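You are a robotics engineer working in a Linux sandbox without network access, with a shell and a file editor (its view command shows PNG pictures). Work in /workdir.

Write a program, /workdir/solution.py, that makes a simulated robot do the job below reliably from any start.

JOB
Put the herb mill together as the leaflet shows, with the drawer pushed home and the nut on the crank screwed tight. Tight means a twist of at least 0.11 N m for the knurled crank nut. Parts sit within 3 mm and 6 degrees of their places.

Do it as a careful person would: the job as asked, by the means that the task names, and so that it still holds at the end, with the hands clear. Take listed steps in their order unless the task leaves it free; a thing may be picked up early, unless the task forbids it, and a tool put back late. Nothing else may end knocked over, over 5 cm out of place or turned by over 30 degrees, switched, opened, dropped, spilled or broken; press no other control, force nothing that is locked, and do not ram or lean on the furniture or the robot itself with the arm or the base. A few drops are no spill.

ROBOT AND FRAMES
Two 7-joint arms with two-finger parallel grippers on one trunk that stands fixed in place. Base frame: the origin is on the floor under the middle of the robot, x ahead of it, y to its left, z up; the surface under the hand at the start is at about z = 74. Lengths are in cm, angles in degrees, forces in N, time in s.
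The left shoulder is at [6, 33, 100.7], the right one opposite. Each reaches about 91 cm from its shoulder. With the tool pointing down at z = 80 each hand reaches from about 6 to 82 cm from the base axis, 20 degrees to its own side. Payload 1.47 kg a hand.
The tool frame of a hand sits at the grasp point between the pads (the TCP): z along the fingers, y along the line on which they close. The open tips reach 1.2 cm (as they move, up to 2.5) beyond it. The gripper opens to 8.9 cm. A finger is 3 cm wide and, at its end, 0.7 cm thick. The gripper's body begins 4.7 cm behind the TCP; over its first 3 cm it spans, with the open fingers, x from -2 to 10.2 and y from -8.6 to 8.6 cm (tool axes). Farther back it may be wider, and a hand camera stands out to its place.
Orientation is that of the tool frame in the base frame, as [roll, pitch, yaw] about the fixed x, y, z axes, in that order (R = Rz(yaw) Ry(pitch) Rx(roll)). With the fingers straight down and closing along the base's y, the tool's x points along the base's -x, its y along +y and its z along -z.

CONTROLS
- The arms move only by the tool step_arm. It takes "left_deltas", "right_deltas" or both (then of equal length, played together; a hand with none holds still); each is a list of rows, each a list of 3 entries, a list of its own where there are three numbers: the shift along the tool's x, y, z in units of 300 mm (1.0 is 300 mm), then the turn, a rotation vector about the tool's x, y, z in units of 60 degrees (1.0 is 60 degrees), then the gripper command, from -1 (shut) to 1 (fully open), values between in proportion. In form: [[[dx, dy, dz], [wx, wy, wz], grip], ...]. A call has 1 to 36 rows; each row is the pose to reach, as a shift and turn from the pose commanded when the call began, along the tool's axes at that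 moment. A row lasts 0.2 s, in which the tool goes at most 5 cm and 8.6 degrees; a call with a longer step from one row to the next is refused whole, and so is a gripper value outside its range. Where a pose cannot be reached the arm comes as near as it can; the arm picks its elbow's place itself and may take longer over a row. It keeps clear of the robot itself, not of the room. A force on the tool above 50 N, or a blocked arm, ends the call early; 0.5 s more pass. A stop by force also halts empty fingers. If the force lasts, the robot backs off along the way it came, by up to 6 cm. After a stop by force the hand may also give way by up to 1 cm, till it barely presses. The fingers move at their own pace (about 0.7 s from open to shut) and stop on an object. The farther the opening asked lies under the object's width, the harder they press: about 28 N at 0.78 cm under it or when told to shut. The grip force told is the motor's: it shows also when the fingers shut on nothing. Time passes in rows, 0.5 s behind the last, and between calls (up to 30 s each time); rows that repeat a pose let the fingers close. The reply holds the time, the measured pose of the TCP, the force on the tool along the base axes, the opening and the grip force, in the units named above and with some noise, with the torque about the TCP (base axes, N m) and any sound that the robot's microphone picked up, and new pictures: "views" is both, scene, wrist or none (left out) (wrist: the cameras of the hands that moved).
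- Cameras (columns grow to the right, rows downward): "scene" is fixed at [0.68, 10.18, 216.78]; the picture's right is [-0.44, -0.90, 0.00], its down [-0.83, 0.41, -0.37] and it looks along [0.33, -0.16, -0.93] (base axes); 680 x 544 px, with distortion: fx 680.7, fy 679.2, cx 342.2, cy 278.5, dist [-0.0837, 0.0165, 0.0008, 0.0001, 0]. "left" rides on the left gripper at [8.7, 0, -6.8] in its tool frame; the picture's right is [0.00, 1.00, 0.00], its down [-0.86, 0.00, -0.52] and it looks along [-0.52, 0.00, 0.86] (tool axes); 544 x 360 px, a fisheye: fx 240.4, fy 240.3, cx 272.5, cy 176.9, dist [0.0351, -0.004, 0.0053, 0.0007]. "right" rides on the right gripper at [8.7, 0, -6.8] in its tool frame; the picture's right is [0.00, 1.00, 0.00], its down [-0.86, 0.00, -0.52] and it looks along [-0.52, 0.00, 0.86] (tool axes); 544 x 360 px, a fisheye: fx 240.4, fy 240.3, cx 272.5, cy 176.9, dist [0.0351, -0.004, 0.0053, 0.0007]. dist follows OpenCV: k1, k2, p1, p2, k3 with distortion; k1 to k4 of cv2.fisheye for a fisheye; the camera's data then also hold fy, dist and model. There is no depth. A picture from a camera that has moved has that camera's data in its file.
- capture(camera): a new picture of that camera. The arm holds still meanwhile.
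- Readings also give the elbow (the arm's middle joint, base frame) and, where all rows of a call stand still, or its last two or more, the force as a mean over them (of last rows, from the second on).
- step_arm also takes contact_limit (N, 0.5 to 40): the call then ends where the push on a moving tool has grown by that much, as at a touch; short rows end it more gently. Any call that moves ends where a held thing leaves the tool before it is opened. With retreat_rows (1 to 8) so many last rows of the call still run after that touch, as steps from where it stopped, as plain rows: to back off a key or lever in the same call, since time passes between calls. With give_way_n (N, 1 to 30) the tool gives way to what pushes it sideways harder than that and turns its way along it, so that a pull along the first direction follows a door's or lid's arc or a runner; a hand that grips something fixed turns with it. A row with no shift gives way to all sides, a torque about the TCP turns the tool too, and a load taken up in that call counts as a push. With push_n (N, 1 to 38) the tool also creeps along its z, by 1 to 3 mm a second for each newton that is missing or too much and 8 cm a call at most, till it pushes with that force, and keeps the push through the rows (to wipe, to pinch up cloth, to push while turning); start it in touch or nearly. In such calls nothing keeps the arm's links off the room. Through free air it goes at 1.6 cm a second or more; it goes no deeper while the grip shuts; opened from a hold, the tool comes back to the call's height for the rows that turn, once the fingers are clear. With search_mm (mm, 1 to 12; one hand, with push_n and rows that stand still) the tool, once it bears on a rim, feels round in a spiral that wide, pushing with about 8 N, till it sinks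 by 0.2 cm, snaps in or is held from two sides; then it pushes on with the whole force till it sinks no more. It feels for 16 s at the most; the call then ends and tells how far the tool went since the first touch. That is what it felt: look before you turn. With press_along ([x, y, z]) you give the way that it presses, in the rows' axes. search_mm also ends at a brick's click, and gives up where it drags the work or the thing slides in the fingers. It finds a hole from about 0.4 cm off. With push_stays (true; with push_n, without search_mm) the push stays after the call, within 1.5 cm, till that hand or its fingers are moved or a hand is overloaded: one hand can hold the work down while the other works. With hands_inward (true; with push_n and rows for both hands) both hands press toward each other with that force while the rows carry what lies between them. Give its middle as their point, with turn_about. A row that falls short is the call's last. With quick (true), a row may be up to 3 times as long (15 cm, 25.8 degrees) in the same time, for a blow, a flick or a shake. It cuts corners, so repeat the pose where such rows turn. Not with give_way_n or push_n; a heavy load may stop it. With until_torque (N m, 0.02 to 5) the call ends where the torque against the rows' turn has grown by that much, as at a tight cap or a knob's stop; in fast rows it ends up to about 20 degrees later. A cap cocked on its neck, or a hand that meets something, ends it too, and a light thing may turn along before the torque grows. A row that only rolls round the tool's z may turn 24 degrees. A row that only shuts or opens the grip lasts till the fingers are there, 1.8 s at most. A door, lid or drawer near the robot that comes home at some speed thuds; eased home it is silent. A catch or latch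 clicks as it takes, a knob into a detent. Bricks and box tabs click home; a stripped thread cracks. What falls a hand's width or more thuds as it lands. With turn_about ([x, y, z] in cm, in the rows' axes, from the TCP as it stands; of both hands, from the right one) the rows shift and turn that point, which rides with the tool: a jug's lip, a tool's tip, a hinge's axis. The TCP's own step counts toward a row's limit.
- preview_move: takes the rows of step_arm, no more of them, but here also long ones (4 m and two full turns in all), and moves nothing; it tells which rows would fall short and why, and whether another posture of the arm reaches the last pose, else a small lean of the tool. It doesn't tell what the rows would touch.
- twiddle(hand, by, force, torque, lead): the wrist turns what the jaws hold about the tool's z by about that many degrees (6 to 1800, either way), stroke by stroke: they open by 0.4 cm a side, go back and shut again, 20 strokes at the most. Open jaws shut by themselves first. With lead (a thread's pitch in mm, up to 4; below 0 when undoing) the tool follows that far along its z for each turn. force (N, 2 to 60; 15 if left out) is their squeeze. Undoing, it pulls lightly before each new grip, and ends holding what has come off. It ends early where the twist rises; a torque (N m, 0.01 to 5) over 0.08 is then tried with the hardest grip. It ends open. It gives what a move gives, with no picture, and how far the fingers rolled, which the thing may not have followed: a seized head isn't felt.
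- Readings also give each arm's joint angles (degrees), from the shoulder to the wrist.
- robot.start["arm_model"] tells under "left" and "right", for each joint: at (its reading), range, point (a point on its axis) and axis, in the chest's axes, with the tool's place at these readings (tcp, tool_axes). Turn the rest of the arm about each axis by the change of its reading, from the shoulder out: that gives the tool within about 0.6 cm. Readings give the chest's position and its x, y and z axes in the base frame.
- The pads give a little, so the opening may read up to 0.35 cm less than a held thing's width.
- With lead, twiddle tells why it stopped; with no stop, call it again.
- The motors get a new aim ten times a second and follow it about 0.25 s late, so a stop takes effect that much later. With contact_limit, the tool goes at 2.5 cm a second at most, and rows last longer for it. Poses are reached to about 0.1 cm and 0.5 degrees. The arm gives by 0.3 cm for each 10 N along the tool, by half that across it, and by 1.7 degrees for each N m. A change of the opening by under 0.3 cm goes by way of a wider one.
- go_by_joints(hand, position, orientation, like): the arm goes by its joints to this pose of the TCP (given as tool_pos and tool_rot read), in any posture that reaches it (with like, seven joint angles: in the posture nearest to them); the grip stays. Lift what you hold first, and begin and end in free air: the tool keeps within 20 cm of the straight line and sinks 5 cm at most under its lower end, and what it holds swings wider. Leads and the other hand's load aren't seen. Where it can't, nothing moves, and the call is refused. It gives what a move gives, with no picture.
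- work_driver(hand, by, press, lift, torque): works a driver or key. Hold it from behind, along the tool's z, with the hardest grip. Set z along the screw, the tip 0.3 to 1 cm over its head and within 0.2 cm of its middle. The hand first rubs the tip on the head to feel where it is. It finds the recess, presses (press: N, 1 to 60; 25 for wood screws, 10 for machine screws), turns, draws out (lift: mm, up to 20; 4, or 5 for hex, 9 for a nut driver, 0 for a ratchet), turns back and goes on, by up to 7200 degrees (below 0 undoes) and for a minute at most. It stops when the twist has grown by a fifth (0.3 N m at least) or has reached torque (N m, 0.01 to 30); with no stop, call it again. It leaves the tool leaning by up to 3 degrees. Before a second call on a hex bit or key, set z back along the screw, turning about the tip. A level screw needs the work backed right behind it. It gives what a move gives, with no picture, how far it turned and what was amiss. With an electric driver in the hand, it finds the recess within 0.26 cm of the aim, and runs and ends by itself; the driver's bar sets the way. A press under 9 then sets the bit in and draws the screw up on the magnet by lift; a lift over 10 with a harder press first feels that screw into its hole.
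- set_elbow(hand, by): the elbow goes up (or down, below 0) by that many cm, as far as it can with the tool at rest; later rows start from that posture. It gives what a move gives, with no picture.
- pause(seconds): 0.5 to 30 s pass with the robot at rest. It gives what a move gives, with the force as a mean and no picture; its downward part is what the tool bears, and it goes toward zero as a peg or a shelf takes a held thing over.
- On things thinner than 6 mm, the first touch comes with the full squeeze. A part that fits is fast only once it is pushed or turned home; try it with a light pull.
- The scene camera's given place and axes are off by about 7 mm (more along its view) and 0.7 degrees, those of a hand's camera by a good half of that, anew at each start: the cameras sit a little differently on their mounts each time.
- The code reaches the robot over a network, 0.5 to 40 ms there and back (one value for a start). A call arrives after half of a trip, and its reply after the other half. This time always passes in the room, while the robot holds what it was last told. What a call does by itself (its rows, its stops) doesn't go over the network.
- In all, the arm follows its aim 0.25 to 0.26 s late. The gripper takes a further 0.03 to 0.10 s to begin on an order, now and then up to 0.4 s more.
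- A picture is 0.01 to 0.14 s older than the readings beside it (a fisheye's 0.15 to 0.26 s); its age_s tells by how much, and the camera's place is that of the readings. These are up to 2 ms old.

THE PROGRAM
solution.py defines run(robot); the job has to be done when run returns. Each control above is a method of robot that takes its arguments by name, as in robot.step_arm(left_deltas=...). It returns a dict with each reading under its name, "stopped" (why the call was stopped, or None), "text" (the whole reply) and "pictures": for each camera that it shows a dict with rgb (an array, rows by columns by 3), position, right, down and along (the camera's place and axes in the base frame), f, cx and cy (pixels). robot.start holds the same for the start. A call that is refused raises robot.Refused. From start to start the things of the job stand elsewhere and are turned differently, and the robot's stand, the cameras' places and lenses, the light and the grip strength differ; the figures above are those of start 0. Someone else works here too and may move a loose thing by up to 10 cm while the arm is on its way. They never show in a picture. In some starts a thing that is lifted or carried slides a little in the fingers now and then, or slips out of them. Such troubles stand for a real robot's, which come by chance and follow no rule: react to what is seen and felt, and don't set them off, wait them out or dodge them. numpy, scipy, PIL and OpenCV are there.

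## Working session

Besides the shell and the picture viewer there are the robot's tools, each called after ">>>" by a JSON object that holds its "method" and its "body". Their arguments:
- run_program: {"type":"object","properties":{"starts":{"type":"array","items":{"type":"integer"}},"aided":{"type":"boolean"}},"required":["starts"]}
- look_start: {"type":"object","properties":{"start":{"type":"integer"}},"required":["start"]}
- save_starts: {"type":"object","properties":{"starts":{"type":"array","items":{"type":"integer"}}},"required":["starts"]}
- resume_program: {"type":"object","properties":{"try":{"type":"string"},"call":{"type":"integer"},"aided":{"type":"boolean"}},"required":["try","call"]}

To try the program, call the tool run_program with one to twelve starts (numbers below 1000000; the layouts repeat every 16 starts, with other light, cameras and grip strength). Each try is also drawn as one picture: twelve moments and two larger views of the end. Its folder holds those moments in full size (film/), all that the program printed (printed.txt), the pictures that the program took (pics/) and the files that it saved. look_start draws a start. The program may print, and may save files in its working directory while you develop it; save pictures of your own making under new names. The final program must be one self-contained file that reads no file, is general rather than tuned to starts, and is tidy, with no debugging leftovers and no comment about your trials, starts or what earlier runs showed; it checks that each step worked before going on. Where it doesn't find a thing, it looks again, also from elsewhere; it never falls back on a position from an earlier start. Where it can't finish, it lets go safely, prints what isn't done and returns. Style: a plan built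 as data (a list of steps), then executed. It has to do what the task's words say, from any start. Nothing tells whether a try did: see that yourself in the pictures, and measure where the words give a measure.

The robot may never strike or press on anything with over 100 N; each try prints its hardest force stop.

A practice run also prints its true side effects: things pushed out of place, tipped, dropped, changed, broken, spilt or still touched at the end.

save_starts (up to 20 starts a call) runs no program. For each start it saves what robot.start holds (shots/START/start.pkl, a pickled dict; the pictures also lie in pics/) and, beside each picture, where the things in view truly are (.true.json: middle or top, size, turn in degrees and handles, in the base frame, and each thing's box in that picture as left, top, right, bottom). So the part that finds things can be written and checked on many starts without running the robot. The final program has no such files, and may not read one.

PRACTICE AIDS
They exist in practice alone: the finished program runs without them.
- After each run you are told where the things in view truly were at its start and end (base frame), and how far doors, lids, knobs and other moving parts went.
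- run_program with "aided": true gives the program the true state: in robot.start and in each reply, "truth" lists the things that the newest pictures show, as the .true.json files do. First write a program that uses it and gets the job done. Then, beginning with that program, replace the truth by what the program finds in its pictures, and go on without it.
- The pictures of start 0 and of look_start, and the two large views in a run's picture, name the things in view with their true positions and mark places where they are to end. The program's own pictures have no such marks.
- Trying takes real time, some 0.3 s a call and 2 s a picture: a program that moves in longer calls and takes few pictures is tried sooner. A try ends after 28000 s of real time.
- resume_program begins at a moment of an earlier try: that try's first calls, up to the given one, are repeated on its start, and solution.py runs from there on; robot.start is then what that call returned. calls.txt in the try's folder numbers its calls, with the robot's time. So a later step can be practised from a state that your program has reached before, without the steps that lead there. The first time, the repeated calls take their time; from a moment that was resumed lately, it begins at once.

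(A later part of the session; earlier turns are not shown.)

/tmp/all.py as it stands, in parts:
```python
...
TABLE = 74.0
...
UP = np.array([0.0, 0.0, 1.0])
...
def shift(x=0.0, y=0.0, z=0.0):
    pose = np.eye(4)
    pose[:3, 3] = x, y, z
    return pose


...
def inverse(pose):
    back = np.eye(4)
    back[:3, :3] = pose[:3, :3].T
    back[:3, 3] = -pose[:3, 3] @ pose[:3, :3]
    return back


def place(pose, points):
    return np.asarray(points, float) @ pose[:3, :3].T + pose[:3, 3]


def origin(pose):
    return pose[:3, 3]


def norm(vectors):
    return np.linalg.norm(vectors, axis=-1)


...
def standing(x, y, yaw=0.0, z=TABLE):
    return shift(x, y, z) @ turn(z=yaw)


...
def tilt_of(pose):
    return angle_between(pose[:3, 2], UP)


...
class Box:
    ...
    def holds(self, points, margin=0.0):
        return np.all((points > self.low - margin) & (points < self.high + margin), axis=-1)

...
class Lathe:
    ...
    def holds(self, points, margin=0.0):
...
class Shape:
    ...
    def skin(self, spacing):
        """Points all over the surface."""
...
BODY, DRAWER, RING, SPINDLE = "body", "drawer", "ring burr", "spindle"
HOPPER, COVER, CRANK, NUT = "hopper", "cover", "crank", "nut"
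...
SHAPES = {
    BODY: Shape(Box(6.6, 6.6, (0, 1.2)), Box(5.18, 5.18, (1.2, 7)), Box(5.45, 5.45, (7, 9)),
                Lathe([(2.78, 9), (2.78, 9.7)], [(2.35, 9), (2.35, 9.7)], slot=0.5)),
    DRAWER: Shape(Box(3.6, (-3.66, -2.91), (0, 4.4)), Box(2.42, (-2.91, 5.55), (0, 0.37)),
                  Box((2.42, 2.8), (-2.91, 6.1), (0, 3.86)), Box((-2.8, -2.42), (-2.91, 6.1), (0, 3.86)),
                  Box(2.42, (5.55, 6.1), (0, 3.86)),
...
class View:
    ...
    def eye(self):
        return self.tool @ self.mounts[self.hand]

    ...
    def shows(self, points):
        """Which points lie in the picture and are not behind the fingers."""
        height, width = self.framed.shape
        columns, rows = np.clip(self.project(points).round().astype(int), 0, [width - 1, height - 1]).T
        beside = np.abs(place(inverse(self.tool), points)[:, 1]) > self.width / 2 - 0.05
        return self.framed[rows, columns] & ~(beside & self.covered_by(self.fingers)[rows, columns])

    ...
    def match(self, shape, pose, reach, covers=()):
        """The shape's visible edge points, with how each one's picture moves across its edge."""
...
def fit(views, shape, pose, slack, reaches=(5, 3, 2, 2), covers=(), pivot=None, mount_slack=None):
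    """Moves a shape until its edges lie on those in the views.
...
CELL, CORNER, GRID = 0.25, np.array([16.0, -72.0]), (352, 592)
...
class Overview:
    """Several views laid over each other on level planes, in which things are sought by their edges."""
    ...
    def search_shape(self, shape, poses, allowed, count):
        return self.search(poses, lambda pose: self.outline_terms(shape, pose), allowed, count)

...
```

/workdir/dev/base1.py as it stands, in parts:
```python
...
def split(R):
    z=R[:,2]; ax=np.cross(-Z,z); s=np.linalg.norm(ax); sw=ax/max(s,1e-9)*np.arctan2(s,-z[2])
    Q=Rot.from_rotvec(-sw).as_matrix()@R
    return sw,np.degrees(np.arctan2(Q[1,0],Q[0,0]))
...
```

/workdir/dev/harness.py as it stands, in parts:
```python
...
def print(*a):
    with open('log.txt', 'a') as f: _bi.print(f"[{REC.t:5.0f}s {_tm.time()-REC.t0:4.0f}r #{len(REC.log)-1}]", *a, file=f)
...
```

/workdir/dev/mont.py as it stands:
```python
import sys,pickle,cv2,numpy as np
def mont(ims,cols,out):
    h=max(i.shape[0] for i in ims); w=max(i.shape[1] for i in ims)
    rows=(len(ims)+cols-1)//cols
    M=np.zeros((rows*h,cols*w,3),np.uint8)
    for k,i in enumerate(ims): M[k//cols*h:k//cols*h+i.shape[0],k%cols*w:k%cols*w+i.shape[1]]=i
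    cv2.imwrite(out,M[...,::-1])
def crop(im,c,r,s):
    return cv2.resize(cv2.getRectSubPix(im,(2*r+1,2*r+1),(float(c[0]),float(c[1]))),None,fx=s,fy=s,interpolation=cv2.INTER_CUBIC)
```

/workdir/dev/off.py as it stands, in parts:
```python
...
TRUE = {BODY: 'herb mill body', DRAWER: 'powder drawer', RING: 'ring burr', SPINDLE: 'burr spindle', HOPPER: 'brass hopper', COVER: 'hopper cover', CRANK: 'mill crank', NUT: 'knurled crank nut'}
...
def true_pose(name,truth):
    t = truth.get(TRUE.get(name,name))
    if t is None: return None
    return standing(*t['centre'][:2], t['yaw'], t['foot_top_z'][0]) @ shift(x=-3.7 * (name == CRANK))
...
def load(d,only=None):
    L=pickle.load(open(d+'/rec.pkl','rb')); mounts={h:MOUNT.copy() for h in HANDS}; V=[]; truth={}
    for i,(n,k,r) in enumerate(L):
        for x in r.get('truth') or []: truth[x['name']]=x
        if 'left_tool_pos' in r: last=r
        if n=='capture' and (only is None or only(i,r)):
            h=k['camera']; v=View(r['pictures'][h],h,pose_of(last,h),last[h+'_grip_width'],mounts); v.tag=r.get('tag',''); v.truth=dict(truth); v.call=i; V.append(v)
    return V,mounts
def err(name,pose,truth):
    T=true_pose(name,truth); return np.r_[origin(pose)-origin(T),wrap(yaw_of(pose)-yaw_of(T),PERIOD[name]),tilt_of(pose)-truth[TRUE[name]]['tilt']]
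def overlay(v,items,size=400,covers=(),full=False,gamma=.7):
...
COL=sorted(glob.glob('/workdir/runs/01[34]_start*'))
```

View /tmp/a.png

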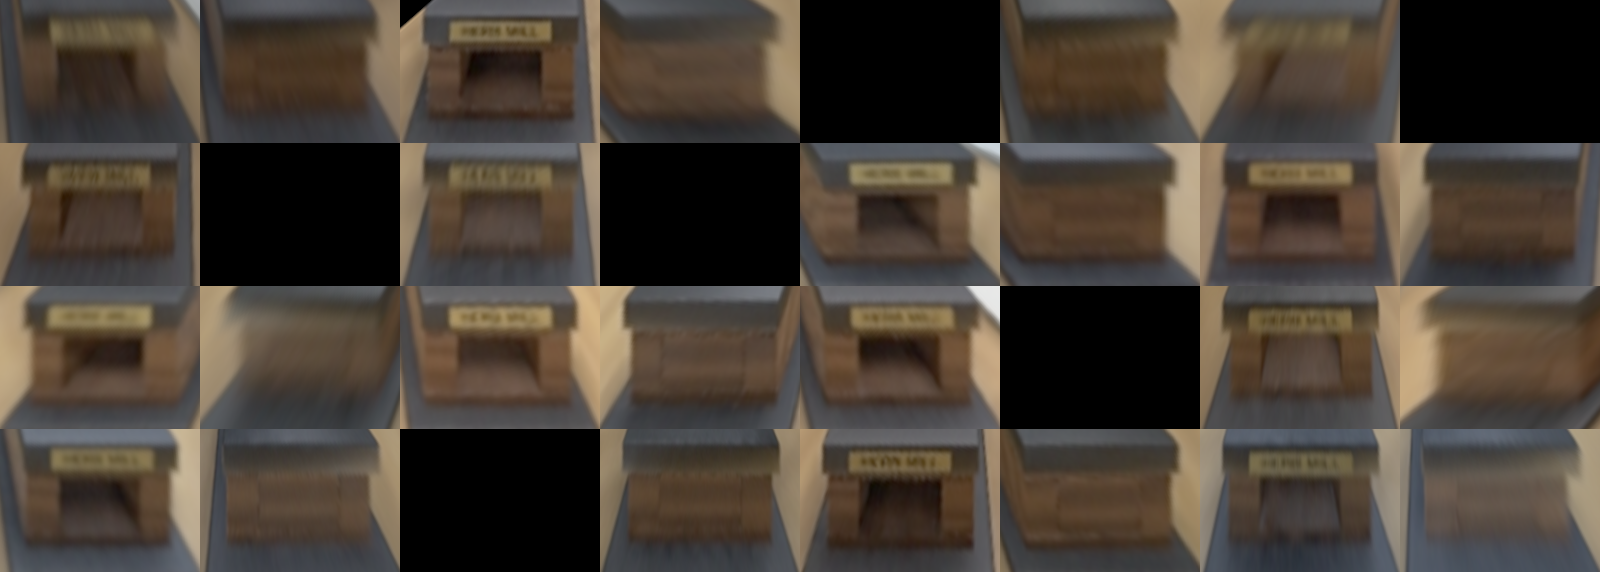

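```bash
cd /workdir/dev && cat > t4.py <<'E'
from off import *
cal=pickle.load(open('/tmp/cal.pkl','rb'))
ALL=np.ones(GRID,bool); ALL[int((86-16)/CELL):]=0; ALL[:int((32-16)/CELL)]=0
for d in COL[int(sys.argv[1])::2]:
    V,M=load(d); t=time.time(); S=V[:8]; T=S[-1].truth
    M.update(cal[d][0]); B=cal[d][1]
    O=Overview(S,[place(B,SHAPES[BODY].points)]); known={BODY:B}
    print(d[-7:])
    for n,st in ((DRAWER,range(0,360,8)),(HOPPER,[0]),(COVER,[0]),(CRANK,range(0,360,8)),(RING,[0]),(SPINDLE,[0]),(NUT,[0])):
        t=time.time(); sh=SHAPES[n]
        c=O.search_shape(sh,[standing(0,0,y,TABLE+z) for y in st for z in ((0,.8) if n!=SPINDLE else (1,))],ALL,10)
        res=[]
        for s,p in c:
            sk=place(p,sh.skin(.4))
            if any(SHAPES[k].holds(place(inverse(q),sk),.1).mean()>.03 for k,q in known.items()): continue
            if len(res)==4: break
            mid=place(p,sh.middle)[None]; U=sorted([v for v in S if v.shows(mid)[0]],key=lambda v:norm(origin(v.eye)-mid[0]))[:4]
            if not U: continue
            q,sup=fit(U,sh,p,[.5,.5,.4,6,6,5],(4,3,2,2),covers=[(SHAPES[BODY],B)],pivot=shift(*mid[0]))
            res.append((sup,s,q))
        res.sort(key=lambda r:-r[0]); known[n]=res[0][2]
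        print('   ',f'{n:10s}',err(n,res[0][2],T),[(round(float(a),2),round(float(b),2)) for a,b,q in res],round(time.time()-t,1))
E
(OMP_NUM_THREADS=1 python3 t4.py 0 > /tmp/o0 & OMP_NUM_THREADS=1 python3 t4.py 1 > /tmp/o1; wait); for n in drawer hopper cover crank ring spindle nut; do cat /tmp/o0 /tmp/o1 | grep "  $n" | cut -c5-; done
```

```text
drawer     [-0.08  0.06  0.04 -0.02  0.23] [(0.67, 0.44), (0.4, 0.4), (0.26, 0.19), (0.25, 0.21)] 5.9
drawer     [-0.02  0.05  0.09  0.02  0.64] [(0.72, 0.46), (0.44, 0.44), (0.22, 0.2), (0.21, 0.21)] 7.6
drawer     [ 0.07  0.05 -0.07  0.43  0.45] [(0.78, 0.41), (0.52, 0.41), (0.29, 0.24), (0.24, 0.21)] 6.7
drawer     [-0.02  0.06 -0.02  0.44  0.52] [(0.69, 0.45), (0.46, 0.41), (0.28, 0.21), (0.2, 0.21)] 7.2
drawer     [ 0.07  0.14 -0.05  0.29  0.49] [(0.7, 0.48), (0.48, 0.38), (0.21, 0.24), (0.19, 0.21)] 7.1
drawer     [-0.01  0.03 -0.07 -0.59  0.02] [(0.7, 0.46), (0.46, 0.39), (0.25, 0.24), (0.24, 0.22)] 7.6
drawer     [ 0.09  0.05  0.05 -0.25  0.71] [(0.66, 0.43), (0.47, 0.37), (0.18, 0.22), (0.13, 0.2)] 7.5
drawer     [ 0.12  0.06 -0.05  0.03  0.44] [(0.8, 0.44), (0.6, 0.38), (0.25, 0.2), (0.23, 0.22)] 7.1
drawer     [ 0.04  0.05  0.07 -0.05  0.61] [(0.81, 0.51), (0.61, 0.42), (0.26, 0.2), (0.21, 0.21)] 6.4
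drawer     [ 0.06 -0.08 -0.02 -0.06  0.22] [(0.8, 0.49), (0.59, 0.4), (0.23, 0.23), (0.23, 0.22)] 6.7
drawer     [ 0.    0.08  0.11 -0.47  0.43] [(0.8, 0.45), (0.56, 0.39), (0.31, 0.21), (0.21, 0.21)] 6.9
drawer     [ 0.08  0.08 -0.02 -0.59  0.7 ] [(0.68, 0.41), (0.43, 0.38), (0.22, 0.2), (0.19, 0.22)] 7.2
drawer     [-0.01  0.1  -0.02 -0.18  0.3 ] [(0.8, 0.41), (0.56, 0.41), (0.29, 0.19), (0.26, 0.19)] 6.6
drawer     [ 0.02  0.09  0.02 -0.2   0.43] [(0.77, 0.46), (0.52, 0.4), (0.28, 0.24), (0.21, 0.23)] 7.3
drawer     [ 0.1   0.08 -0.02  0.    0.24] [(0.71, 0.45), (0.42, 0.35), (0.21, 0.19), (0.19, 0.21)] 7.3
drawer     [ 0.06  0.09  0.15 -0.27  0.63] [(0.77, 0.48), (0.55, 0.39), (0.23, 0.21), (0.21, 0.21)] 7.5
hopper     [ 0.03  0.02  0.12 -0.    1.04] [(0.66, 0.55), (0.26, 0.39), (0.2, 0.27), (0.14, 0.23)] 1.5
hopper     [-0.06  0.02  0.07 -0.    0.99] [(0.68, 0.52), (0.32, 0.37), (0.26, 0.2), (0.26, 0.25)] 1.5
hopper     [ 0.04 -0.04  0.04  0.    0.27] [(0.75, 0.54), (0.34, 0.38), (0.21, 0.22), (0.2, 0.23)] 1.4
hopper     [-0.05  0.04  0.08  0.    0.09] [(0.66, 0.51), (0.3, 0.24), (0.28, 0.23), (0.17, 0.26)] 1.7
hopper     [ 0.04  0.08  0.15 -0.    2.62] [(0.66, 0.51), (0.3, 0.37), (0.25, 0.33), (0.22, 0.2)] 1.3
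hopper     [-0.03  0.16  0.07  0.    0.37] [(0.68, 0.54), (0.29, 0.33), (0.27, 0.29), (0.17, 0.21)] 1.5
hopper     [-0.   -0.13 -0.06 -0.    2.01] [(0.61, 0.47), (0.25, 0.26), (0.23, 0.29), (0.11, 0.18)] 1.7
hopper     [ 0.03  0.02  0.01 -0.    0.14] [(0.76, 0.51), (0.32, 0.37), (0.28, 0.23), (0.26, 0.2)] 1.6
hopper     [ 0.02  0.08 -0.04 -0.    0.86] [(0.64, 0.54), (0.3, 0.25), (0.29, 0.18), (0.29, 0.25)] 1.4
hopper     [ 0.04  0.05 -0.01  0.    0.9 ] [(0.67, 0.5), (0.33, 0.4), (0.28, 0.34), (0.25, 0.22)] 1.5
hopper     [ 0.06  0.12  0.17 -0.    0.57] [(0.67, 0.58), (0.31, 0.23), (0.31, 0.36), (0.22, 0.21)] 1.6
hopper     [0.01 0.01 0.19 0.   0.87] [(0.66, 0.58), (0.31, 0.41), (0.25, 0.23), (0.15, 0.22)] 1.7
hopper     [ 0.07  0.11 -0.06  0.    1.51] [(0.69, 0.47), (0.33, 0.31), (0.26, 0.26), (0.13, 0.19)] 1.5
hopper     [ 0.03  0.04 -0.02 -0.    0.65] [(0.67, 0.47), (0.28, 0.18), (0.27, 0.39), (0.24, 0.24)] 1.5
hopper     [0.05 0.12 0.06 0.   0.36] [(0.64, 0.55), (0.3, 0.33), (0.23, 0.25), (0.19, 0.23)] 1.8
hopper     [ 0.05  0.03 -0.03  0.    0.84] [(0.68, 0.5), (0.32, 0.4), (0.3, 0.18), (0.22, 0.23)] 1.8
cover      [-0.02 -0.03  0.18 -0.    0.67] [(0.72, 0.53), (0.39, 0.37), (0.3, 0.29), (0.26, 0.24)] 0.7
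cover      [ 0.04  0.05  0.2  -0.    0.36] [(0.77, 0.54), (0.38, 0.33), (0.27, 0.29), (0.27, 0.19)] 0.7
cover      [ 0.02 -0.1   0.19 -0.    0.66] [(0.76, 0.49), (0.43, 0.33), (0.32, 0.29), (0.28, 0.25)] 0.6
cover      [0.   0.02 0.23 0.   0.68] [(0.77, 0.63), (0.39, 0.29), (0.28, 0.3), (0.27, 0.24)] 0.8
cover      [-0.01  0.03  0.13 -0.    0.78] [(0.75, 0.68), (0.36, 0.35), (0.34, 0.31), (0.19, 0.18)] 0.8
cover      [ 0.02  0.02  0.12 -0.    0.05] [(0.84, 0.68), (0.39, 0.31), (0.34, 0.31), (0.26, 0.26)] 1.0
cover      [ 0.1  -0.04  0.08  0.    0.66] [(0.75, 0.68), (0.38, 0.29), (0.36, 0.26), (0.23, 0.18)] 0.9
cover      [ 0.01  0.04  0.3  -0.    0.18] [(0.88, 0.59), (0.4, 0.32), (0.35, 0.27), (0.28, 0.18)] 0.8
cover      [ 0.05 -0.08  0.05 -0.    1.77] [(0.75, 0.48), (0.4, 0.28), (0.33, 0.3), (0.32, 0.25)] 0.8
cover      [ 0.05 -0.03  0.2   0.    0.63] [(0.81, 0.66), (0.43, 0.37), (0.35, 0.27), (0.24, 0.21)] 0.8
cover      [0.07 0.08 0.12 0.   0.95] [(0.77, 0.5), (0.41, 0.34), (0.37, 0.28), (0.35, 0.27)] 0.8
cover      [ 0.12 -0.02  0.14 -0.    0.87] [(0.76, 0.51), (0.39, 0.41), (0.33, 0.28), (0.26, 0.23)] 0.9
cover      [-0.02 -0.02  0.13 -0.    0.53] [(0.87, 0.63), (0.41, 0.34), (0.37, 0.26), (0.27, 0.23)] 0.7
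cover      [ 0.05 -0.05  0.35  0.    1.22] [(0.74, 0.5), (0.44, 0.36), (0.33, 0.31), (0.3, 0.2)] 0.7
cover      [-0.1   0.11  0.26 -0.   -1.34] [(0.67, 0.49), (0.34, 0.32), (0.3, 0.29), (0.28, 0.27)] 0.9
cover      [ 0.13  0.01  0.08 -0.    1.32] [(0.83, 0.63), (0.4, 0.39), (0.35, 0.26), (0.21, 0.19)] 0.8
crank      [ 0.01 -0.04  0.18  0.58  0.54] [(0.73, 0.44), (0.49, 0.34), (0.39, 0.29), (0.36, 0.3)] 2.8
crank      [ 0.01  0.07  0.25 -0.56  0.73] [(0.76, 0.44), (0.44, 0.34), (0.36, 0.28), (0.35, 0.27)] 3.3
crank      [ 0.11 -0.1   0.28  0.6   0.8 ] [(0.79, 0.47), (0.55, 0.29), (0.42, 0.26), (0.4, 0.25)] 2.5
crank      [-0.01  0.06  0.16 -0.08  0.39] [(0.69, 0.49), (0.49, 0.3), (0.32, 0.28), (0.32, 0.27)] 3.5
crank      [-0.03  0.01  0.15 -0.05  0.5 ] [(0.72, 0.5), (0.44, 0.36), (0.38, 0.3), (0.35, 0.27)] 3.5
crank      [-0.04  0.08  0.29 -0.6   1.05] [(0.67, 0.41), (0.43, 0.27), (0.41, 0.27), (0.4, 0.27)] 3.5
crank      [-0.05  0.02 -0.01 -0.28  0.57] [(0.7, 0.49), (0.42, 0.32), (0.25, 0.25), (0.22, 0.25)] 3.7
crank      [-0.03  0.08  0.15  0.23  0.79] [(0.83, 0.49), (0.53, 0.36), (0.45, 0.27), (0.44, 0.26)] 3.6
crank      [ 0.05 -0.03  0.19 -0.32  1.63] [(0.74, 0.41), (0.53, 0.3), (0.37, 0.29), (0.37, 0.27)] 2.9
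crank      [-0.08 -0.08  0.31 -0.77  1.4 ] [(0.74, 0.47), (0.47, 0.31), (0.43, 0.27), (0.4, 0.28)] 3.4
crank      [0.01 0.01 0.06 0.15 0.47] [(0.73, 0.44), (0.49, 0.3), (0.38, 0.25), (0.33, 0.25)] 3.5
crank      [0.04 0.08 0.07 0.19 1.19] [(0.72, 0.45), (0.44, 0.29), (0.23, 0.25), (0.19, 0.24)] 3.4
crank      [ 0.04 -0.02  0.14 -0.31  0.47] [(0.77, 0.47), (0.55, 0.35), (0.41, 0.27), (0.25, 0.28)] 3.6
crank      [0.16 0.   0.19 0.27 0.6 ] [(0.75, 0.5), (0.46, 0.35), (0.32, 0.3), (0.27, 0.26)] 3.8
crank      [-0.01  0.1   0.16 -0.43  0.33] [(0.69, 0.49), (0.49, 0.32), (0.38, 0.25), (0.28, 0.26)] 3.7
crank      [ 0.03 -0.01  0.09 -0.01  0.63] [(0.77, 0.5), (0.5, 0.35), (0.36, 0.25), (0.27, 0.26)] 3.6
ring burr  [-0.03  0.07  0.03 85.31  1.27] [(0.66, 0.41), (0.28, 0.2), (0.17, 0.16), (0.17, 0.26)] 0.5
ring burr  [ 0.03  0.12  0.1  58.41  0.78] [(0.67, 0.48), (0.33, 0.22), (0.33, 0.14), (0.27, 0.21)] 0.6
ring burr  [-0.06  0.01  0.03  0.54  0.73] [(0.77, 0.5), (0.36, 0.22), (0.32, 0.16), (0.22, 0.24)] 0.7
ring burr  [-0.36 -0.03  0.68 65.09 -1.1 ] [(0.48, 0.29), (0.33, 0.23), (0.31, 0.17), (0.18, 0.26)] 0.6
ring burr  [ -0.02  -0.02   0.09 -15.27   0.16] [(0.71, 0.45), (0.33, 0.21), (0.23, 0.23), (0.2, 0.15)] 0.6
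ring burr  [ 0.15  0.24  1.01 -0.76 -0.83] [(0.7, 0.36), (0.35, 0.22), (0.28, 0.14), (0.17, 0.26)] 0.7
ring burr  [ 0.03 -0.02  0.51 41.34 -2.39] [(0.62, 0.37), (0.33, 0.2), (0.2, 0.13), (0.19, 0.22)] 0.7
ring burr  [ 0.08  0.01  0.1  69.72  0.24] [(0.76, 0.51), (0.37, 0.22), (0.26, 0.16), (0.16, 0.23)] 0.7
ring burr  [-0.27  0.01  0.95  1.82 -0.83] [(0.63, 0.28), (0.29, 0.2), (0.29, 0.14), (0.28, 0.19)] 0.6
ring burr  [ 0.05  0.06 -0.02  0.78  0.42] [(0.77, 0.5), (0.35, 0.19), (0.29, 0.18), (0.17, 0.23)] 0.7
ring burr  [-0.02  0.01  0.07 71.5   1.42] [(0.68, 0.42), (0.32, 0.21), (0.29, 0.13), (0.29, 0.26)] 0.6
ring burr  [-0.01  0.07  0.01 63.65  1.29] [(0.74, 0.45), (0.3, 0.2), (0.2, 0.13), (0.17, 0.21)] 0.6
ring burr  [ 0.12  0.05  0.02 71.77  1.34] [(0.69, 0.44), (0.36, 0.19), (0.29, 0.16), (0.2, 0.23)] 0.7
ring burr  [ 0.11 -0.02  0.11 -0.17  1.09] [(0.75, 0.48), (0.33, 0.22), (0.29, 0.14), (0.2, 0.18)] 0.7
ring burr  [ -0.01  -0.1    0.08 -27.14   1.73] [(0.66, 0.43), (0.3, 0.21), (0.26, 0.24), (0.18, 0.14)] 0.6
ring burr  [ 0.21  0.07  0.11 26.89  1.83] [(0.78, 0.45), (0.33, 0.2), (0.32, 0.14), (0.18, 0.22)] 0.6
spindle    [-0.03  0.04  0.18  1.94  0.26] [(0.64, 0.3), (0.24, 0.15), (0.23, 0.14), (0.18, 0.15)] 1.2
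spindle    [-0.01 -0.01  0.18 -7.39  0.19] [(0.66, 0.26), (0.25, 0.17), (0.19, 0.14), (0.13, 0.15)] 1.2
spindle    [  0.04  -0.02   0.16 -23.2    0.22] [(0.63, 0.27), (0.26, 0.16), (0.25, 0.19), (0.21, 0.16)] 1.4
spindle    [0.   0.1  0.14 2.43 0.64] [(0.63, 0.26), (0.26, 0.19), (0.23, 0.16), (0.17, 0.17)] 1.2
spindle    [  0.11   0.09   0.   -13.72   0.51] [(0.63, 0.24), (0.27, 0.14), (0.22, 0.14), (0.21, 0.15)] 1.4
spindle    [ 0.05  0.05  0.15 -7.88  0.09] [(0.7, 0.25), (0.27, 0.16), (0.22, 0.15), (0.16, 0.13)] 1.4
spindle    [ 0.02 -0.02  0.22  2.95  0.87] [(0.64, 0.23), (0.16, 0.16), (0.14, 0.12), (0.13, 0.12)] 1.3
spindle    [0.15 0.02 0.05 6.42 0.42] [(0.73, 0.27), (0.3, 0.15), (0.29, 0.17), (0.2, 0.18)] 1.5
spindle    [ 0.    0.02  0.17 -1.12  0.1 ] [(0.74, 0.34), (0.21, 0.22), (0.2, 0.14), (0.16, 0.17)] 1.5
spindle    [0.05 0.02 0.18 3.43 0.28] [(0.75, 0.3), (0.23, 0.18), (0.23, 0.17), (0.2, 0.14)] 1.0
spindle    [0.03 0.12 0.13 5.77 0.89] [(0.75, 0.29), (0.24, 0.17), (0.19, 0.13), (0.18, 0.15)] 1.3
spindle    [ 0.11  0.13  0.15 18.27  0.35] [(0.65, 0.25), (0.23, 0.12), (0.16, 0.16), (0.13, 0.11)] 1.5
spindle    [ 0.02  0.05  0.08 -4.97  0.36] [(0.72, 0.32), (0.27, 0.18), (0.22, 0.15), (0.1, 0.15)] 1.4
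spindle    [ 0.    0.08  0.2  -1.27  0.38] [(0.67, 0.24), (0.25, 0.15), (0.24, 0.17), (0.19, 0.19)] 1.5
spindle    [0.07 0.11 0.22 2.15 0.73] [(0.62, 0.26), (0.25, 0.13), (0.24, 0.17), (0.15, 0.13)] 1.6
spindle    [ 0.06  0.04  0.31 -4.57  0.54] [(0.69, 0.28), (0.35, 0.17), (0.33, 0.17), (0.14, 0.16)] 1.4
nut        [-0.    0.06 -0.02 -0.    0.35] [(0.77, 0.71), (0.52, 0.53), (0.33, 0.22), (0.25, 0.27)] 0.5
nut        [-0.05 -0.09  0.07  0.    6.8 ] [(0.74, 0.56), (0.5, 0.49), (0.4, 0.25), (0.33, 0.23)] 0.5
nut        [ 0.15 -0.05 -0.08  0.    0.97] [(0.78, 0.71), (0.39, 0.23), (0.29, 0.21), (0.27, 0.23)] 0.6
nut        [ 0.09  0.    0.05 -0.    2.34] [(0.81, 0.7), (0.4, 0.24), (0.3, 0.24), (0.28, 0.23)] 0.6
nut        [-0.03  0.17 -0.17  0.    4.26] [(0.72, 0.63), (0.4, 0.53), (0.27, 0.22), (0.21, 0.31)] 0.5
nut        [-0.02  0.05  0.08 -0.    0.58] [(0.82, 0.73), (0.46, 0.23), (0.35, 0.28), (0.28, 0.21)] 0.7
nut        [ 0.09 -0.02 -0.04 -0.    2.92] [(0.75, 0.66), (0.44, 0.23), (0.29, 0.21), (0.24, 0.19)] 0.5
nut        [ 0.13  0.03  0.06 -0.    1.44] [(0.85, 0.69), (0.47, 0.44), (0.4, 0.23), (0.33, 0.31)] 0.6
nut        [ 0.07 -0.05 -0.08  0.    1.35] [(0.73, 0.6), (0.42, 0.22), (0.28, 0.24)] 0.4
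nut        [-0.06 -0.    0.06  0.    2.3 ] [(0.77, 0.65), (0.54, 0.45), (0.37, 0.24), (0.27, 0.3)] 0.5
nut        [ 0.04  0.1   0.12 -0.    2.91] [(0.77, 0.66), (0.42, 0.22), (0.33, 0.19)] 0.5
nut        [ 0.1   0.   -0.04 -0.    1.15] [(0.75, 0.67), (0.48, 0.54), (0.27, 0.21), (0.27, 0.2)] 0.6
nut        [-0.12 -0.   -0.05 -0.    1.54] [(0.76, 0.62), (0.47, 0.24), (0.45, 0.22), (0.4, 0.23)] 0.6
nut        [ 0.07 -0.11  0.06  0.    2.07] [(0.75, 0.62), (0.49, 0.5), (0.39, 0.22), (0.38, 0.23)] 0.6
nut        [-0.    0.03 -0.07  0.    1.43] [(0.69, 0.69), (0.46, 0.46), (0.39, 0.21), (0.3, 0.23)] 0.6
nut        [ 0.13 -0.05 -0.11 -0.    1.65] [(0.77, 0.61), (0.5, 0.46), (0.37, 0.23), (0.31, 0.21)] 0.6
```

```bash
cd /workdir/dev && cat > t5.py <<'E'
from off import *
from collections import defaultdict
cal=pickle.load(open('/tmp/cal.pkl','rb'))
acc=defaultdict(lambda:defaultdict(list)); E=defaultdict(list); ims=defaultdict(list)
names=sys.argv[1].split(',')
for d in COL:
    V,M=load(d,lambda i,r:r['tag'].split(' ',1)[-1] in names or r['tag']=='cal'); M.update(cal[d][0]); B=cal[d][1]
    for n in names:
        U=[v for v in V if v.tag.endswith(n) or (n==BODY and v.tag=='cal')]; sh=SHAPES[n]
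        if len(U)<2: continue
        T=U[-1].truth; P=true_pose(n,T)
        if T[TRUE[n]]['tilt'] or norm(origin(true_pose(n,U[0].truth))-origin(P))>.3: continue
        cov=[] if n==BODY else [(SHAPES[BODY],B)]
        Q,s=fit(U,sh,P,[.5,.5,.5,5,5,5],(4,3,2,2),covers=cov); Q1,s1=fit(U[1:],sh,P,[.5,.5,.5,5,5,5],(4,3,2,2),covers=cov)
        P,s0=fit(U,sh,P,[.5,.5,0,0,0,5],(4,3,2,2),covers=cov)
        E[n].append(np.r_[origin(Q)-origin(P),tilt_of(Q),s,origin(Q1)-origin(P),tilt_of(Q1),s1,err(n,P,T)[[0,1,3]]])
        ims[n].append(overlay(U[len(ims[n])%2],[(sh,P)],330,cov))
        for v in U:
            p,g,gap,cl=v.match(sh,P,2.5,cov); L=place(inverse(P),p); g=g@P[:3,:3]
            for l,gg,ga,c in zip(L,g,gap,cl):
                i=norm(sh.points-l).argmin()
                if norm(sh.points[i]-l)>1e-4: continue
                t=sh.along[i]
                if np.abs(t).max()<.99999:
                    ctr=np.array([7.35,0,0]) if n==CRANK else np.zeros(3)
                    if n==DRAWER: r=l-[0,l[1],2.15]; key=('o',round(norm(r),2),round(l[1],2)); a,b=r/norm(r),np.array([0,1,0])
                    else: r=(l-ctr)*[1,1,0]; key=('o',round(norm(r),2),round(l[2],2)); a,b=r/norm(r),UP
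                else:
                    ax=int(np.abs(t).argmax()); o=[k for k in range(3) if k!=ax]; mir=[n!=CRANK,n!=DRAWER,False]; sg=np.where(mir,np.sign(l),1)
                    key=('xyz'[ax],*[round(l[k]*sg[k],2) for k in o]); a,b=[np.eye(3)[k]*sg[k] for k in o]
                    if n in(BODY,SPINDLE): key=('h' if ax<2 else 'z',)+key[1:]
                acc[n][key].append((gg@a,gg@b,ga,c))
for n in names:
    e=np.array(E[n]); print(n,len(e),'two views dx dy dz tilt sup | one view | vs truth\n  mean',e.mean(0),'\n  std ',e.std(0))
    for k,a in sorted(acc[n].items()):
        a=np.array(a); x=np.zeros(2)
        if len(a)<40: continue
        for _ in range(8):
            w=a[:,3]**2/(1+((a[:,2]-a[:,:2]@x)/.6)**2); x=np.linalg.solve(a[:,:2].T@(a[:,:2]*w[:,None])+np.eye(2)*len(a)*.5,a[:,:2].T@(w*a[:,2]))
        print('   ',k[0],float(k[1]),float(k[2]),'n',len(a),'->',np.array(k[1:])+x,'clar %.2f'%a[:,3].mean(),'sup %.2f %.2f'%tuple(np.mean(a[:,3]*np.exp(-.5*((a[:,2]-a[:,:2]@y)/.8)**2)) for y in (0*x,x)))
mont([i for n in names for i in ims[n][:5]],5,sys.argv[2])
E
(OMP_NUM_THREADS=1 python3 t5.py "ring burr,hopper,cover,nut" /tmp/a.png > /tmp/o0 & OMP_NUM_THREADS=1 python3 t5.py drawer,crank,spindle,body /tmp/b.png > /tmp/o1; wait); cat /tmp/o0 /tmp/o1
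```

```text
ring burr 11 two views dx dy dz tilt sup | one view | vs truth
  mean [-0.02  0.01 -0.07  1.07  0.75  0.01 -0.06  0.06  1.05  0.73 -0.01  0.02 -0.14] 
  std  [0.03 0.05 0.1  0.49 0.03 0.03 0.04 0.07 0.53 0.03 0.03 0.04 0.4 ]
    o 1.6 0.0 n 533 -> [1.58 0.09] clar 0.76 sup 0.52 0.54
    o 1.75 2.2 n 792 -> [1.77 2.22] clar 1.00 sup 0.82 0.87
    o 2.25 0.0 n 213 -> [2.29 0.05] clar 0.87 sup 0.58 0.67
    o 2.25 2.2 n 1012 -> [2.24 2.17] clar 0.99 sup 0.79 0.82
    x 0.35 -0.0 n 90 -> [0.36 0.03] clar 0.90 sup 0.82 0.83
    x 0.35 0.58 n 125 -> [0.35 0.57] clar 0.98 sup 0.90 0.90
    y 2.85 0.58 n 66 -> [2.83 0.61] clar 1.00 sup 0.84 0.86
hopper 14 two views dx dy dz tilt sup | one view | vs truth
  mean [0.02 0.01 0.1  0.34 0.71 0.07 0.   0.19 0.26 0.71 0.02 0.04 0.  ] 
  std  [0.02 0.01 0.09 0.2  0.03 0.03 0.04 0.09 0.17 0.05 0.03 0.06 0.  ]
    o 1.84 1.01 n 791 -> [1.85 1.  ] clar 0.98 sup 0.88 0.88
    o 1.84 1.4 n 814 -> [1.84 1.08] clar 0.98 sup 0.67 0.86
    o 2.3 1.41 n 1038 -> [2.38 1.39] clar 0.97 sup 0.60 0.82
    o 2.42 0.0 n 107 -> [2.39 0.04] clar 0.98 sup 0.91 0.92
    o 2.67 0.0 n 288 -> [2.69 0.05] clar 0.97 sup 0.90 0.93
    o 2.75 5.6 n 1568 -> [2.75 5.6 ] clar 0.98 sup 0.80 0.80
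    o 2.95 5.6 n 1680 -> [3.01 5.65] clar 0.95 sup 0.47 0.73
    x 1.84 1.01 n 44 -> [1.85 1.  ] clar 0.96 sup 0.86 0.87
    x 1.84 1.4 n 45 -> [1.83 1.1 ] clar 0.98 sup 0.65 0.85
cover 14 two views dx dy dz tilt sup | one view | vs truth
  mean [ 0.04  0.    0.19  1.09  0.74  0.14 -0.02  0.37  0.29  0.86 -0.02 -0.01 -0.  ] 
  std  [0.02 0.02 0.05 0.47 0.11 0.03 0.06 0.07 0.2  0.06 0.03 0.05 0.  ]
    o 0.63 0.0 n 242 -> [0.66 0.03] clar 0.98 sup 0.75 0.79
    o 0.63 2.4 n 448 -> [0.61 2.46] clar 0.99 sup 0.82 0.87
    o 1.3 1.01 n 189 -> [1.3  1.09] clar 1.00 sup 0.83 0.88
    o 1.3 2.4 n 728 -> [1.32 2.44] clar 1.00 sup 0.82 0.88
    o 2.95 0.46 n 365 -> [3.02 0.58] clar 0.93 sup 0.63 0.77
    o 2.95 1.0 n 1680 -> [3.   1.08] clar 0.85 sup 0.52 0.74
nut 15 two views dx dy dz tilt sup | one view | vs truth
  mean [-0.09 -0.   -0.12  2.15  0.79 -0.12 -0.01 -0.16  1.51  0.82  0.02  0.    0.  ] 
  std  [0.04 0.03 0.07 0.95 0.04 0.05 0.03 0.07 0.69 0.04 0.06 0.06 0.  ]
    o 1.22 1.8 n 720 -> [1.22 1.79] clar 0.98 sup 0.71 0.71
    o 1.4 0.46 n 217 -> [1.39 0.51] clar 0.97 sup 0.84 0.90
    o 1.4 1.55 n 510 -> [1.4  1.47] clar 0.95 sup 0.73 0.78
drawer 14 two views dx dy dz tilt sup | one view | vs truth
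  mean [ 0.01  0.01 -0.01  0.37  0.74  0.01  0.01 -0.01  0.46  0.78 -0.01  0.03 -0.1 ] 
  std  [0.01 0.01 0.04 0.21 0.06 0.02 0.02 0.04 0.17 0.08 0.04 0.03 0.3 ]
    o 0.48 -4.77 n 87 -> [ 0.44 -4.81] clar 0.99 sup 0.77 0.80
    o 0.93 -6.1 n 280 -> [ 0.94 -6.03] clar 0.86 sup 0.52 0.61
    o 0.93 -4.78 n 203 -> [ 1.04 -4.69] clar 0.88 sup 0.46 0.68
    x -3.66 0.0 n 41 -> [-3.64 -0.02] clar 0.92 sup 0.75 0.75
    x -3.66 4.4 n 672 -> [-3.66  4.4 ] clar 0.87 sup 0.78 0.78
    x -2.91 0.37 n 416 -> [-2.84  0.44] clar 0.77 sup 0.56 0.62
    x -2.91 3.86 n 104 -> [-3.01  3.74] clar 0.91 sup 0.61 0.85
    x -2.91 4.4 n 672 -> [-2.92  4.38] clar 0.97 sup 0.84 0.84
    x 5.55 0.37 n 256 -> [5.53 0.34] clar 0.90 sup 0.74 0.78
    x 5.55 3.86 n 448 -> [5.53 3.88] clar 1.00 sup 0.84 0.92
    x 6.1 0.0 n 240 -> [6.11 0.05] clar 0.94 sup 0.81 0.82
    x 6.1 3.86 n 560 -> [6.12 3.84] clar 0.83 sup 0.63 0.65
    y 2.42 0.37 n 1485 -> [2.42 0.41] clar 0.67 sup 0.57 0.57
    y 2.42 3.86 n 1564 -> [2.41 3.89] clar 1.00 sup 0.89 0.89
    y 2.8 3.86 n 1676 -> [2.8 3.9] clar 0.90 sup 0.79 0.80
    y 3.6 4.4 n 112 -> [3.59 4.35] clar 0.87 sup 0.69 0.73
    z 2.42 -2.91 n 264 -> [ 2.43 -2.87] clar 0.94 sup 0.70 0.72
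    z 2.42 5.55 n 54 -> [2.41 5.42] clar 0.92 sup 0.58 0.68
    z 3.6 -3.66 n 79 -> [ 3.61 -3.57] clar 0.85 sup 0.62 0.81
    z 3.6 -2.91 n 328 -> [ 3.55 -2.9 ] clar 0.97 sup 0.69 0.86
crank 14 two views dx dy dz tilt sup | one view | vs truth
  mean [ 0.03  0.    0.14  1.03  0.71 -0.01  0.    0.05  1.1   0.73 -0.04 -0.02 -0.05] 
  std  [0.05 0.03 0.1  0.87 0.06 0.07 0.06 0.09 0.71 0.06 0.05 0.07 0.46]
    o 0.8 3.8 n 448 -> [0.8  3.79] clar 0.77 sup 0.60 0.60
    o 1.0 0.3 n 109 -> [0.94 0.22] clar 0.82 sup 0.40 0.43
    o 1.2 3.3 n 543 -> [1.2  3.28] clar 0.51 sup 0.28 0.28
    x 0.48 0.0 n 135 -> [0.5  0.01] clar 0.62 sup 0.45 0.46
    x 0.48 0.8 n 168 -> [0.48 0.9 ] clar 0.83 sup 0.60 0.65
    x 0.72 0.0 n 856 -> [0.72 0.13] clar 0.99 sup 0.83 0.89
    x 0.72 0.3 n 982 -> [0.73 0.3 ] clar 0.99 sup 0.83 0.84
    x 1.08 0.0 n 186 -> [1.11 0.13] clar 0.99 sup 0.75 0.82
    x 1.08 0.8 n 392 -> [1.08 0.92] clar 0.99 sup 0.76 0.83
    y -1.08 0.0 n 42 -> [-1.08 -0.03] clar 1.00 sup 0.95 0.96
    y -1.08 0.8 n 196 -> [-1.08  0.84] clar 0.98 sup 0.79 0.81
    y -0.48 0.0 n 65 -> [-0.47  0.06] clar 0.87 sup 0.66 0.67
    y -0.48 0.8 n 84 -> [-0.47  0.88] clar 0.90 sup 0.66 0.71
    y 0.48 0.8 n 84 -> [0.47 0.86] clar 0.82 sup 0.58 0.60
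    y 1.08 0.0 n 41 -> [1.09 0.06] clar 0.94 sup 0.73 0.75
    y 1.08 0.3 n 78 -> [1.06 0.21] clar 0.98 sup 0.64 0.66
    y 1.08 0.8 n 196 -> [1.08 0.85] clar 0.94 sup 0.60 0.62
    z -1.08 1.08 n 51 -> [-1.06  1.08] clar 1.00 sup 0.86 0.88
    z -0.48 0.48 n 42 -> [-0.46  0.49] clar 0.73 sup 0.62 0.66
    z 0.48 0.48 n 40 -> [0.49 0.48] clar 0.71 sup 0.64 0.64
    z 1.08 1.08 n 48 -> [1.08 1.08] clar 0.98 sup 0.82 0.82
spindle 15 two views dx dy dz tilt sup | one view | vs truth
  mean [ 0.03  0.02  0.09  0.24  0.66 -0.02  0.02 -0.11  0.65  0.69 -0.02  0.04  2.19] 
  std  [0.02 0.02 0.07 0.18 0.04 0.04 0.03 0.11 0.26 0.04 0.04 0.06 1.17]
    h 0.41 10.74 n 192 -> [ 0.33 10.58] clar 0.96 sup 0.38 0.53
    h 0.41 11.67 n 210 -> [ 0.37 11.72] clar 0.88 sup 0.39 0.42
    h 1.45 2.0 n 45 -> [1.41 1.95] clar 1.00 sup 0.83 0.88
    o 0.3 11.67 n 367 -> [ 0.33 11.67] clar 0.82 sup 0.56 0.58
    o 0.3 12.9 n 480 -> [ 0.29 12.96] clar 0.94 sup 0.69 0.74
    o 0.6 4.1 n 147 -> [0.53 4.1 ] clar 0.82 sup 0.45 0.61
    o 0.6 10.74 n 420 -> [ 0.59 10.76] clar 0.76 sup 0.43 0.43
    o 0.7 4.1 n 245 -> [0.72 4.16] clar 0.74 sup 0.50 0.51
    o 1.45 2.0 n 679 -> [1.43 1.98] clar 0.97 sup 0.81 0.83
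    z 0.41 0.41 n 162 -> [0.43 0.55] clar 0.93 sup 0.64 0.70
body 16 two views dx dy dz tilt sup | one view | vs truth
  mean [ 0.01  0.01  0.    0.19  0.72  0.01  0.01 -0.    0.2   0.73  0.    0.    0.04] 
  std  [0.01 0.02 0.01 0.08 0.03 0.01 0.02 0.02 0.1  0.03 0.03 0.03 0.3 ]
    h 2.78 9.0 n 84 -> [2.76 8.93] clar 0.96 sup 0.73 0.75
    h 2.78 9.7 n 186 -> [2.82 9.68] clar 0.79 sup 0.55 0.63
    h 5.18 1.2 n 2701 -> [5.19 1.18] clar 0.89 sup 0.71 0.72
    h 5.45 7.0 n 3433 -> [5.44 6.95] clar 0.90 sup 0.54 0.55
    h 5.45 9.0 n 13392 -> [5.45 9.  ] clar 0.98 sup 0.82 0.82
    h 6.6 0.0 n 3434 -> [6.57 0.18] clar 1.00 sup 0.71 0.89
    h 6.6 1.2 n 7400 -> [6.62 0.96] clar 1.00 sup 0.72 0.83
    o 2.35 9.0 n 2359 -> [2.34 9.09] clar 0.98 sup 0.77 0.84
    o 2.35 9.7 n 3906 -> [2.37 9.69] clar 0.93 sup 0.66 0.68
    o 2.78 9.0 n 1991 -> [2.78 8.95] clar 0.96 sup 0.74 0.76
    o 2.78 9.7 n 4464 -> [2.82 9.68] clar 0.79 sup 0.54 0.61
    z 5.18 5.18 n 1539 -> [5.19 5.19] clar 0.91 sup 0.77 0.77
    z 5.45 5.45 n 912 -> [5.46 5.46] clar 0.99 sup 0.77 0.78
    z 6.6 6.6 n 442 -> [6.53 6.53] clar 0.97 sup 0.60 0.83
```

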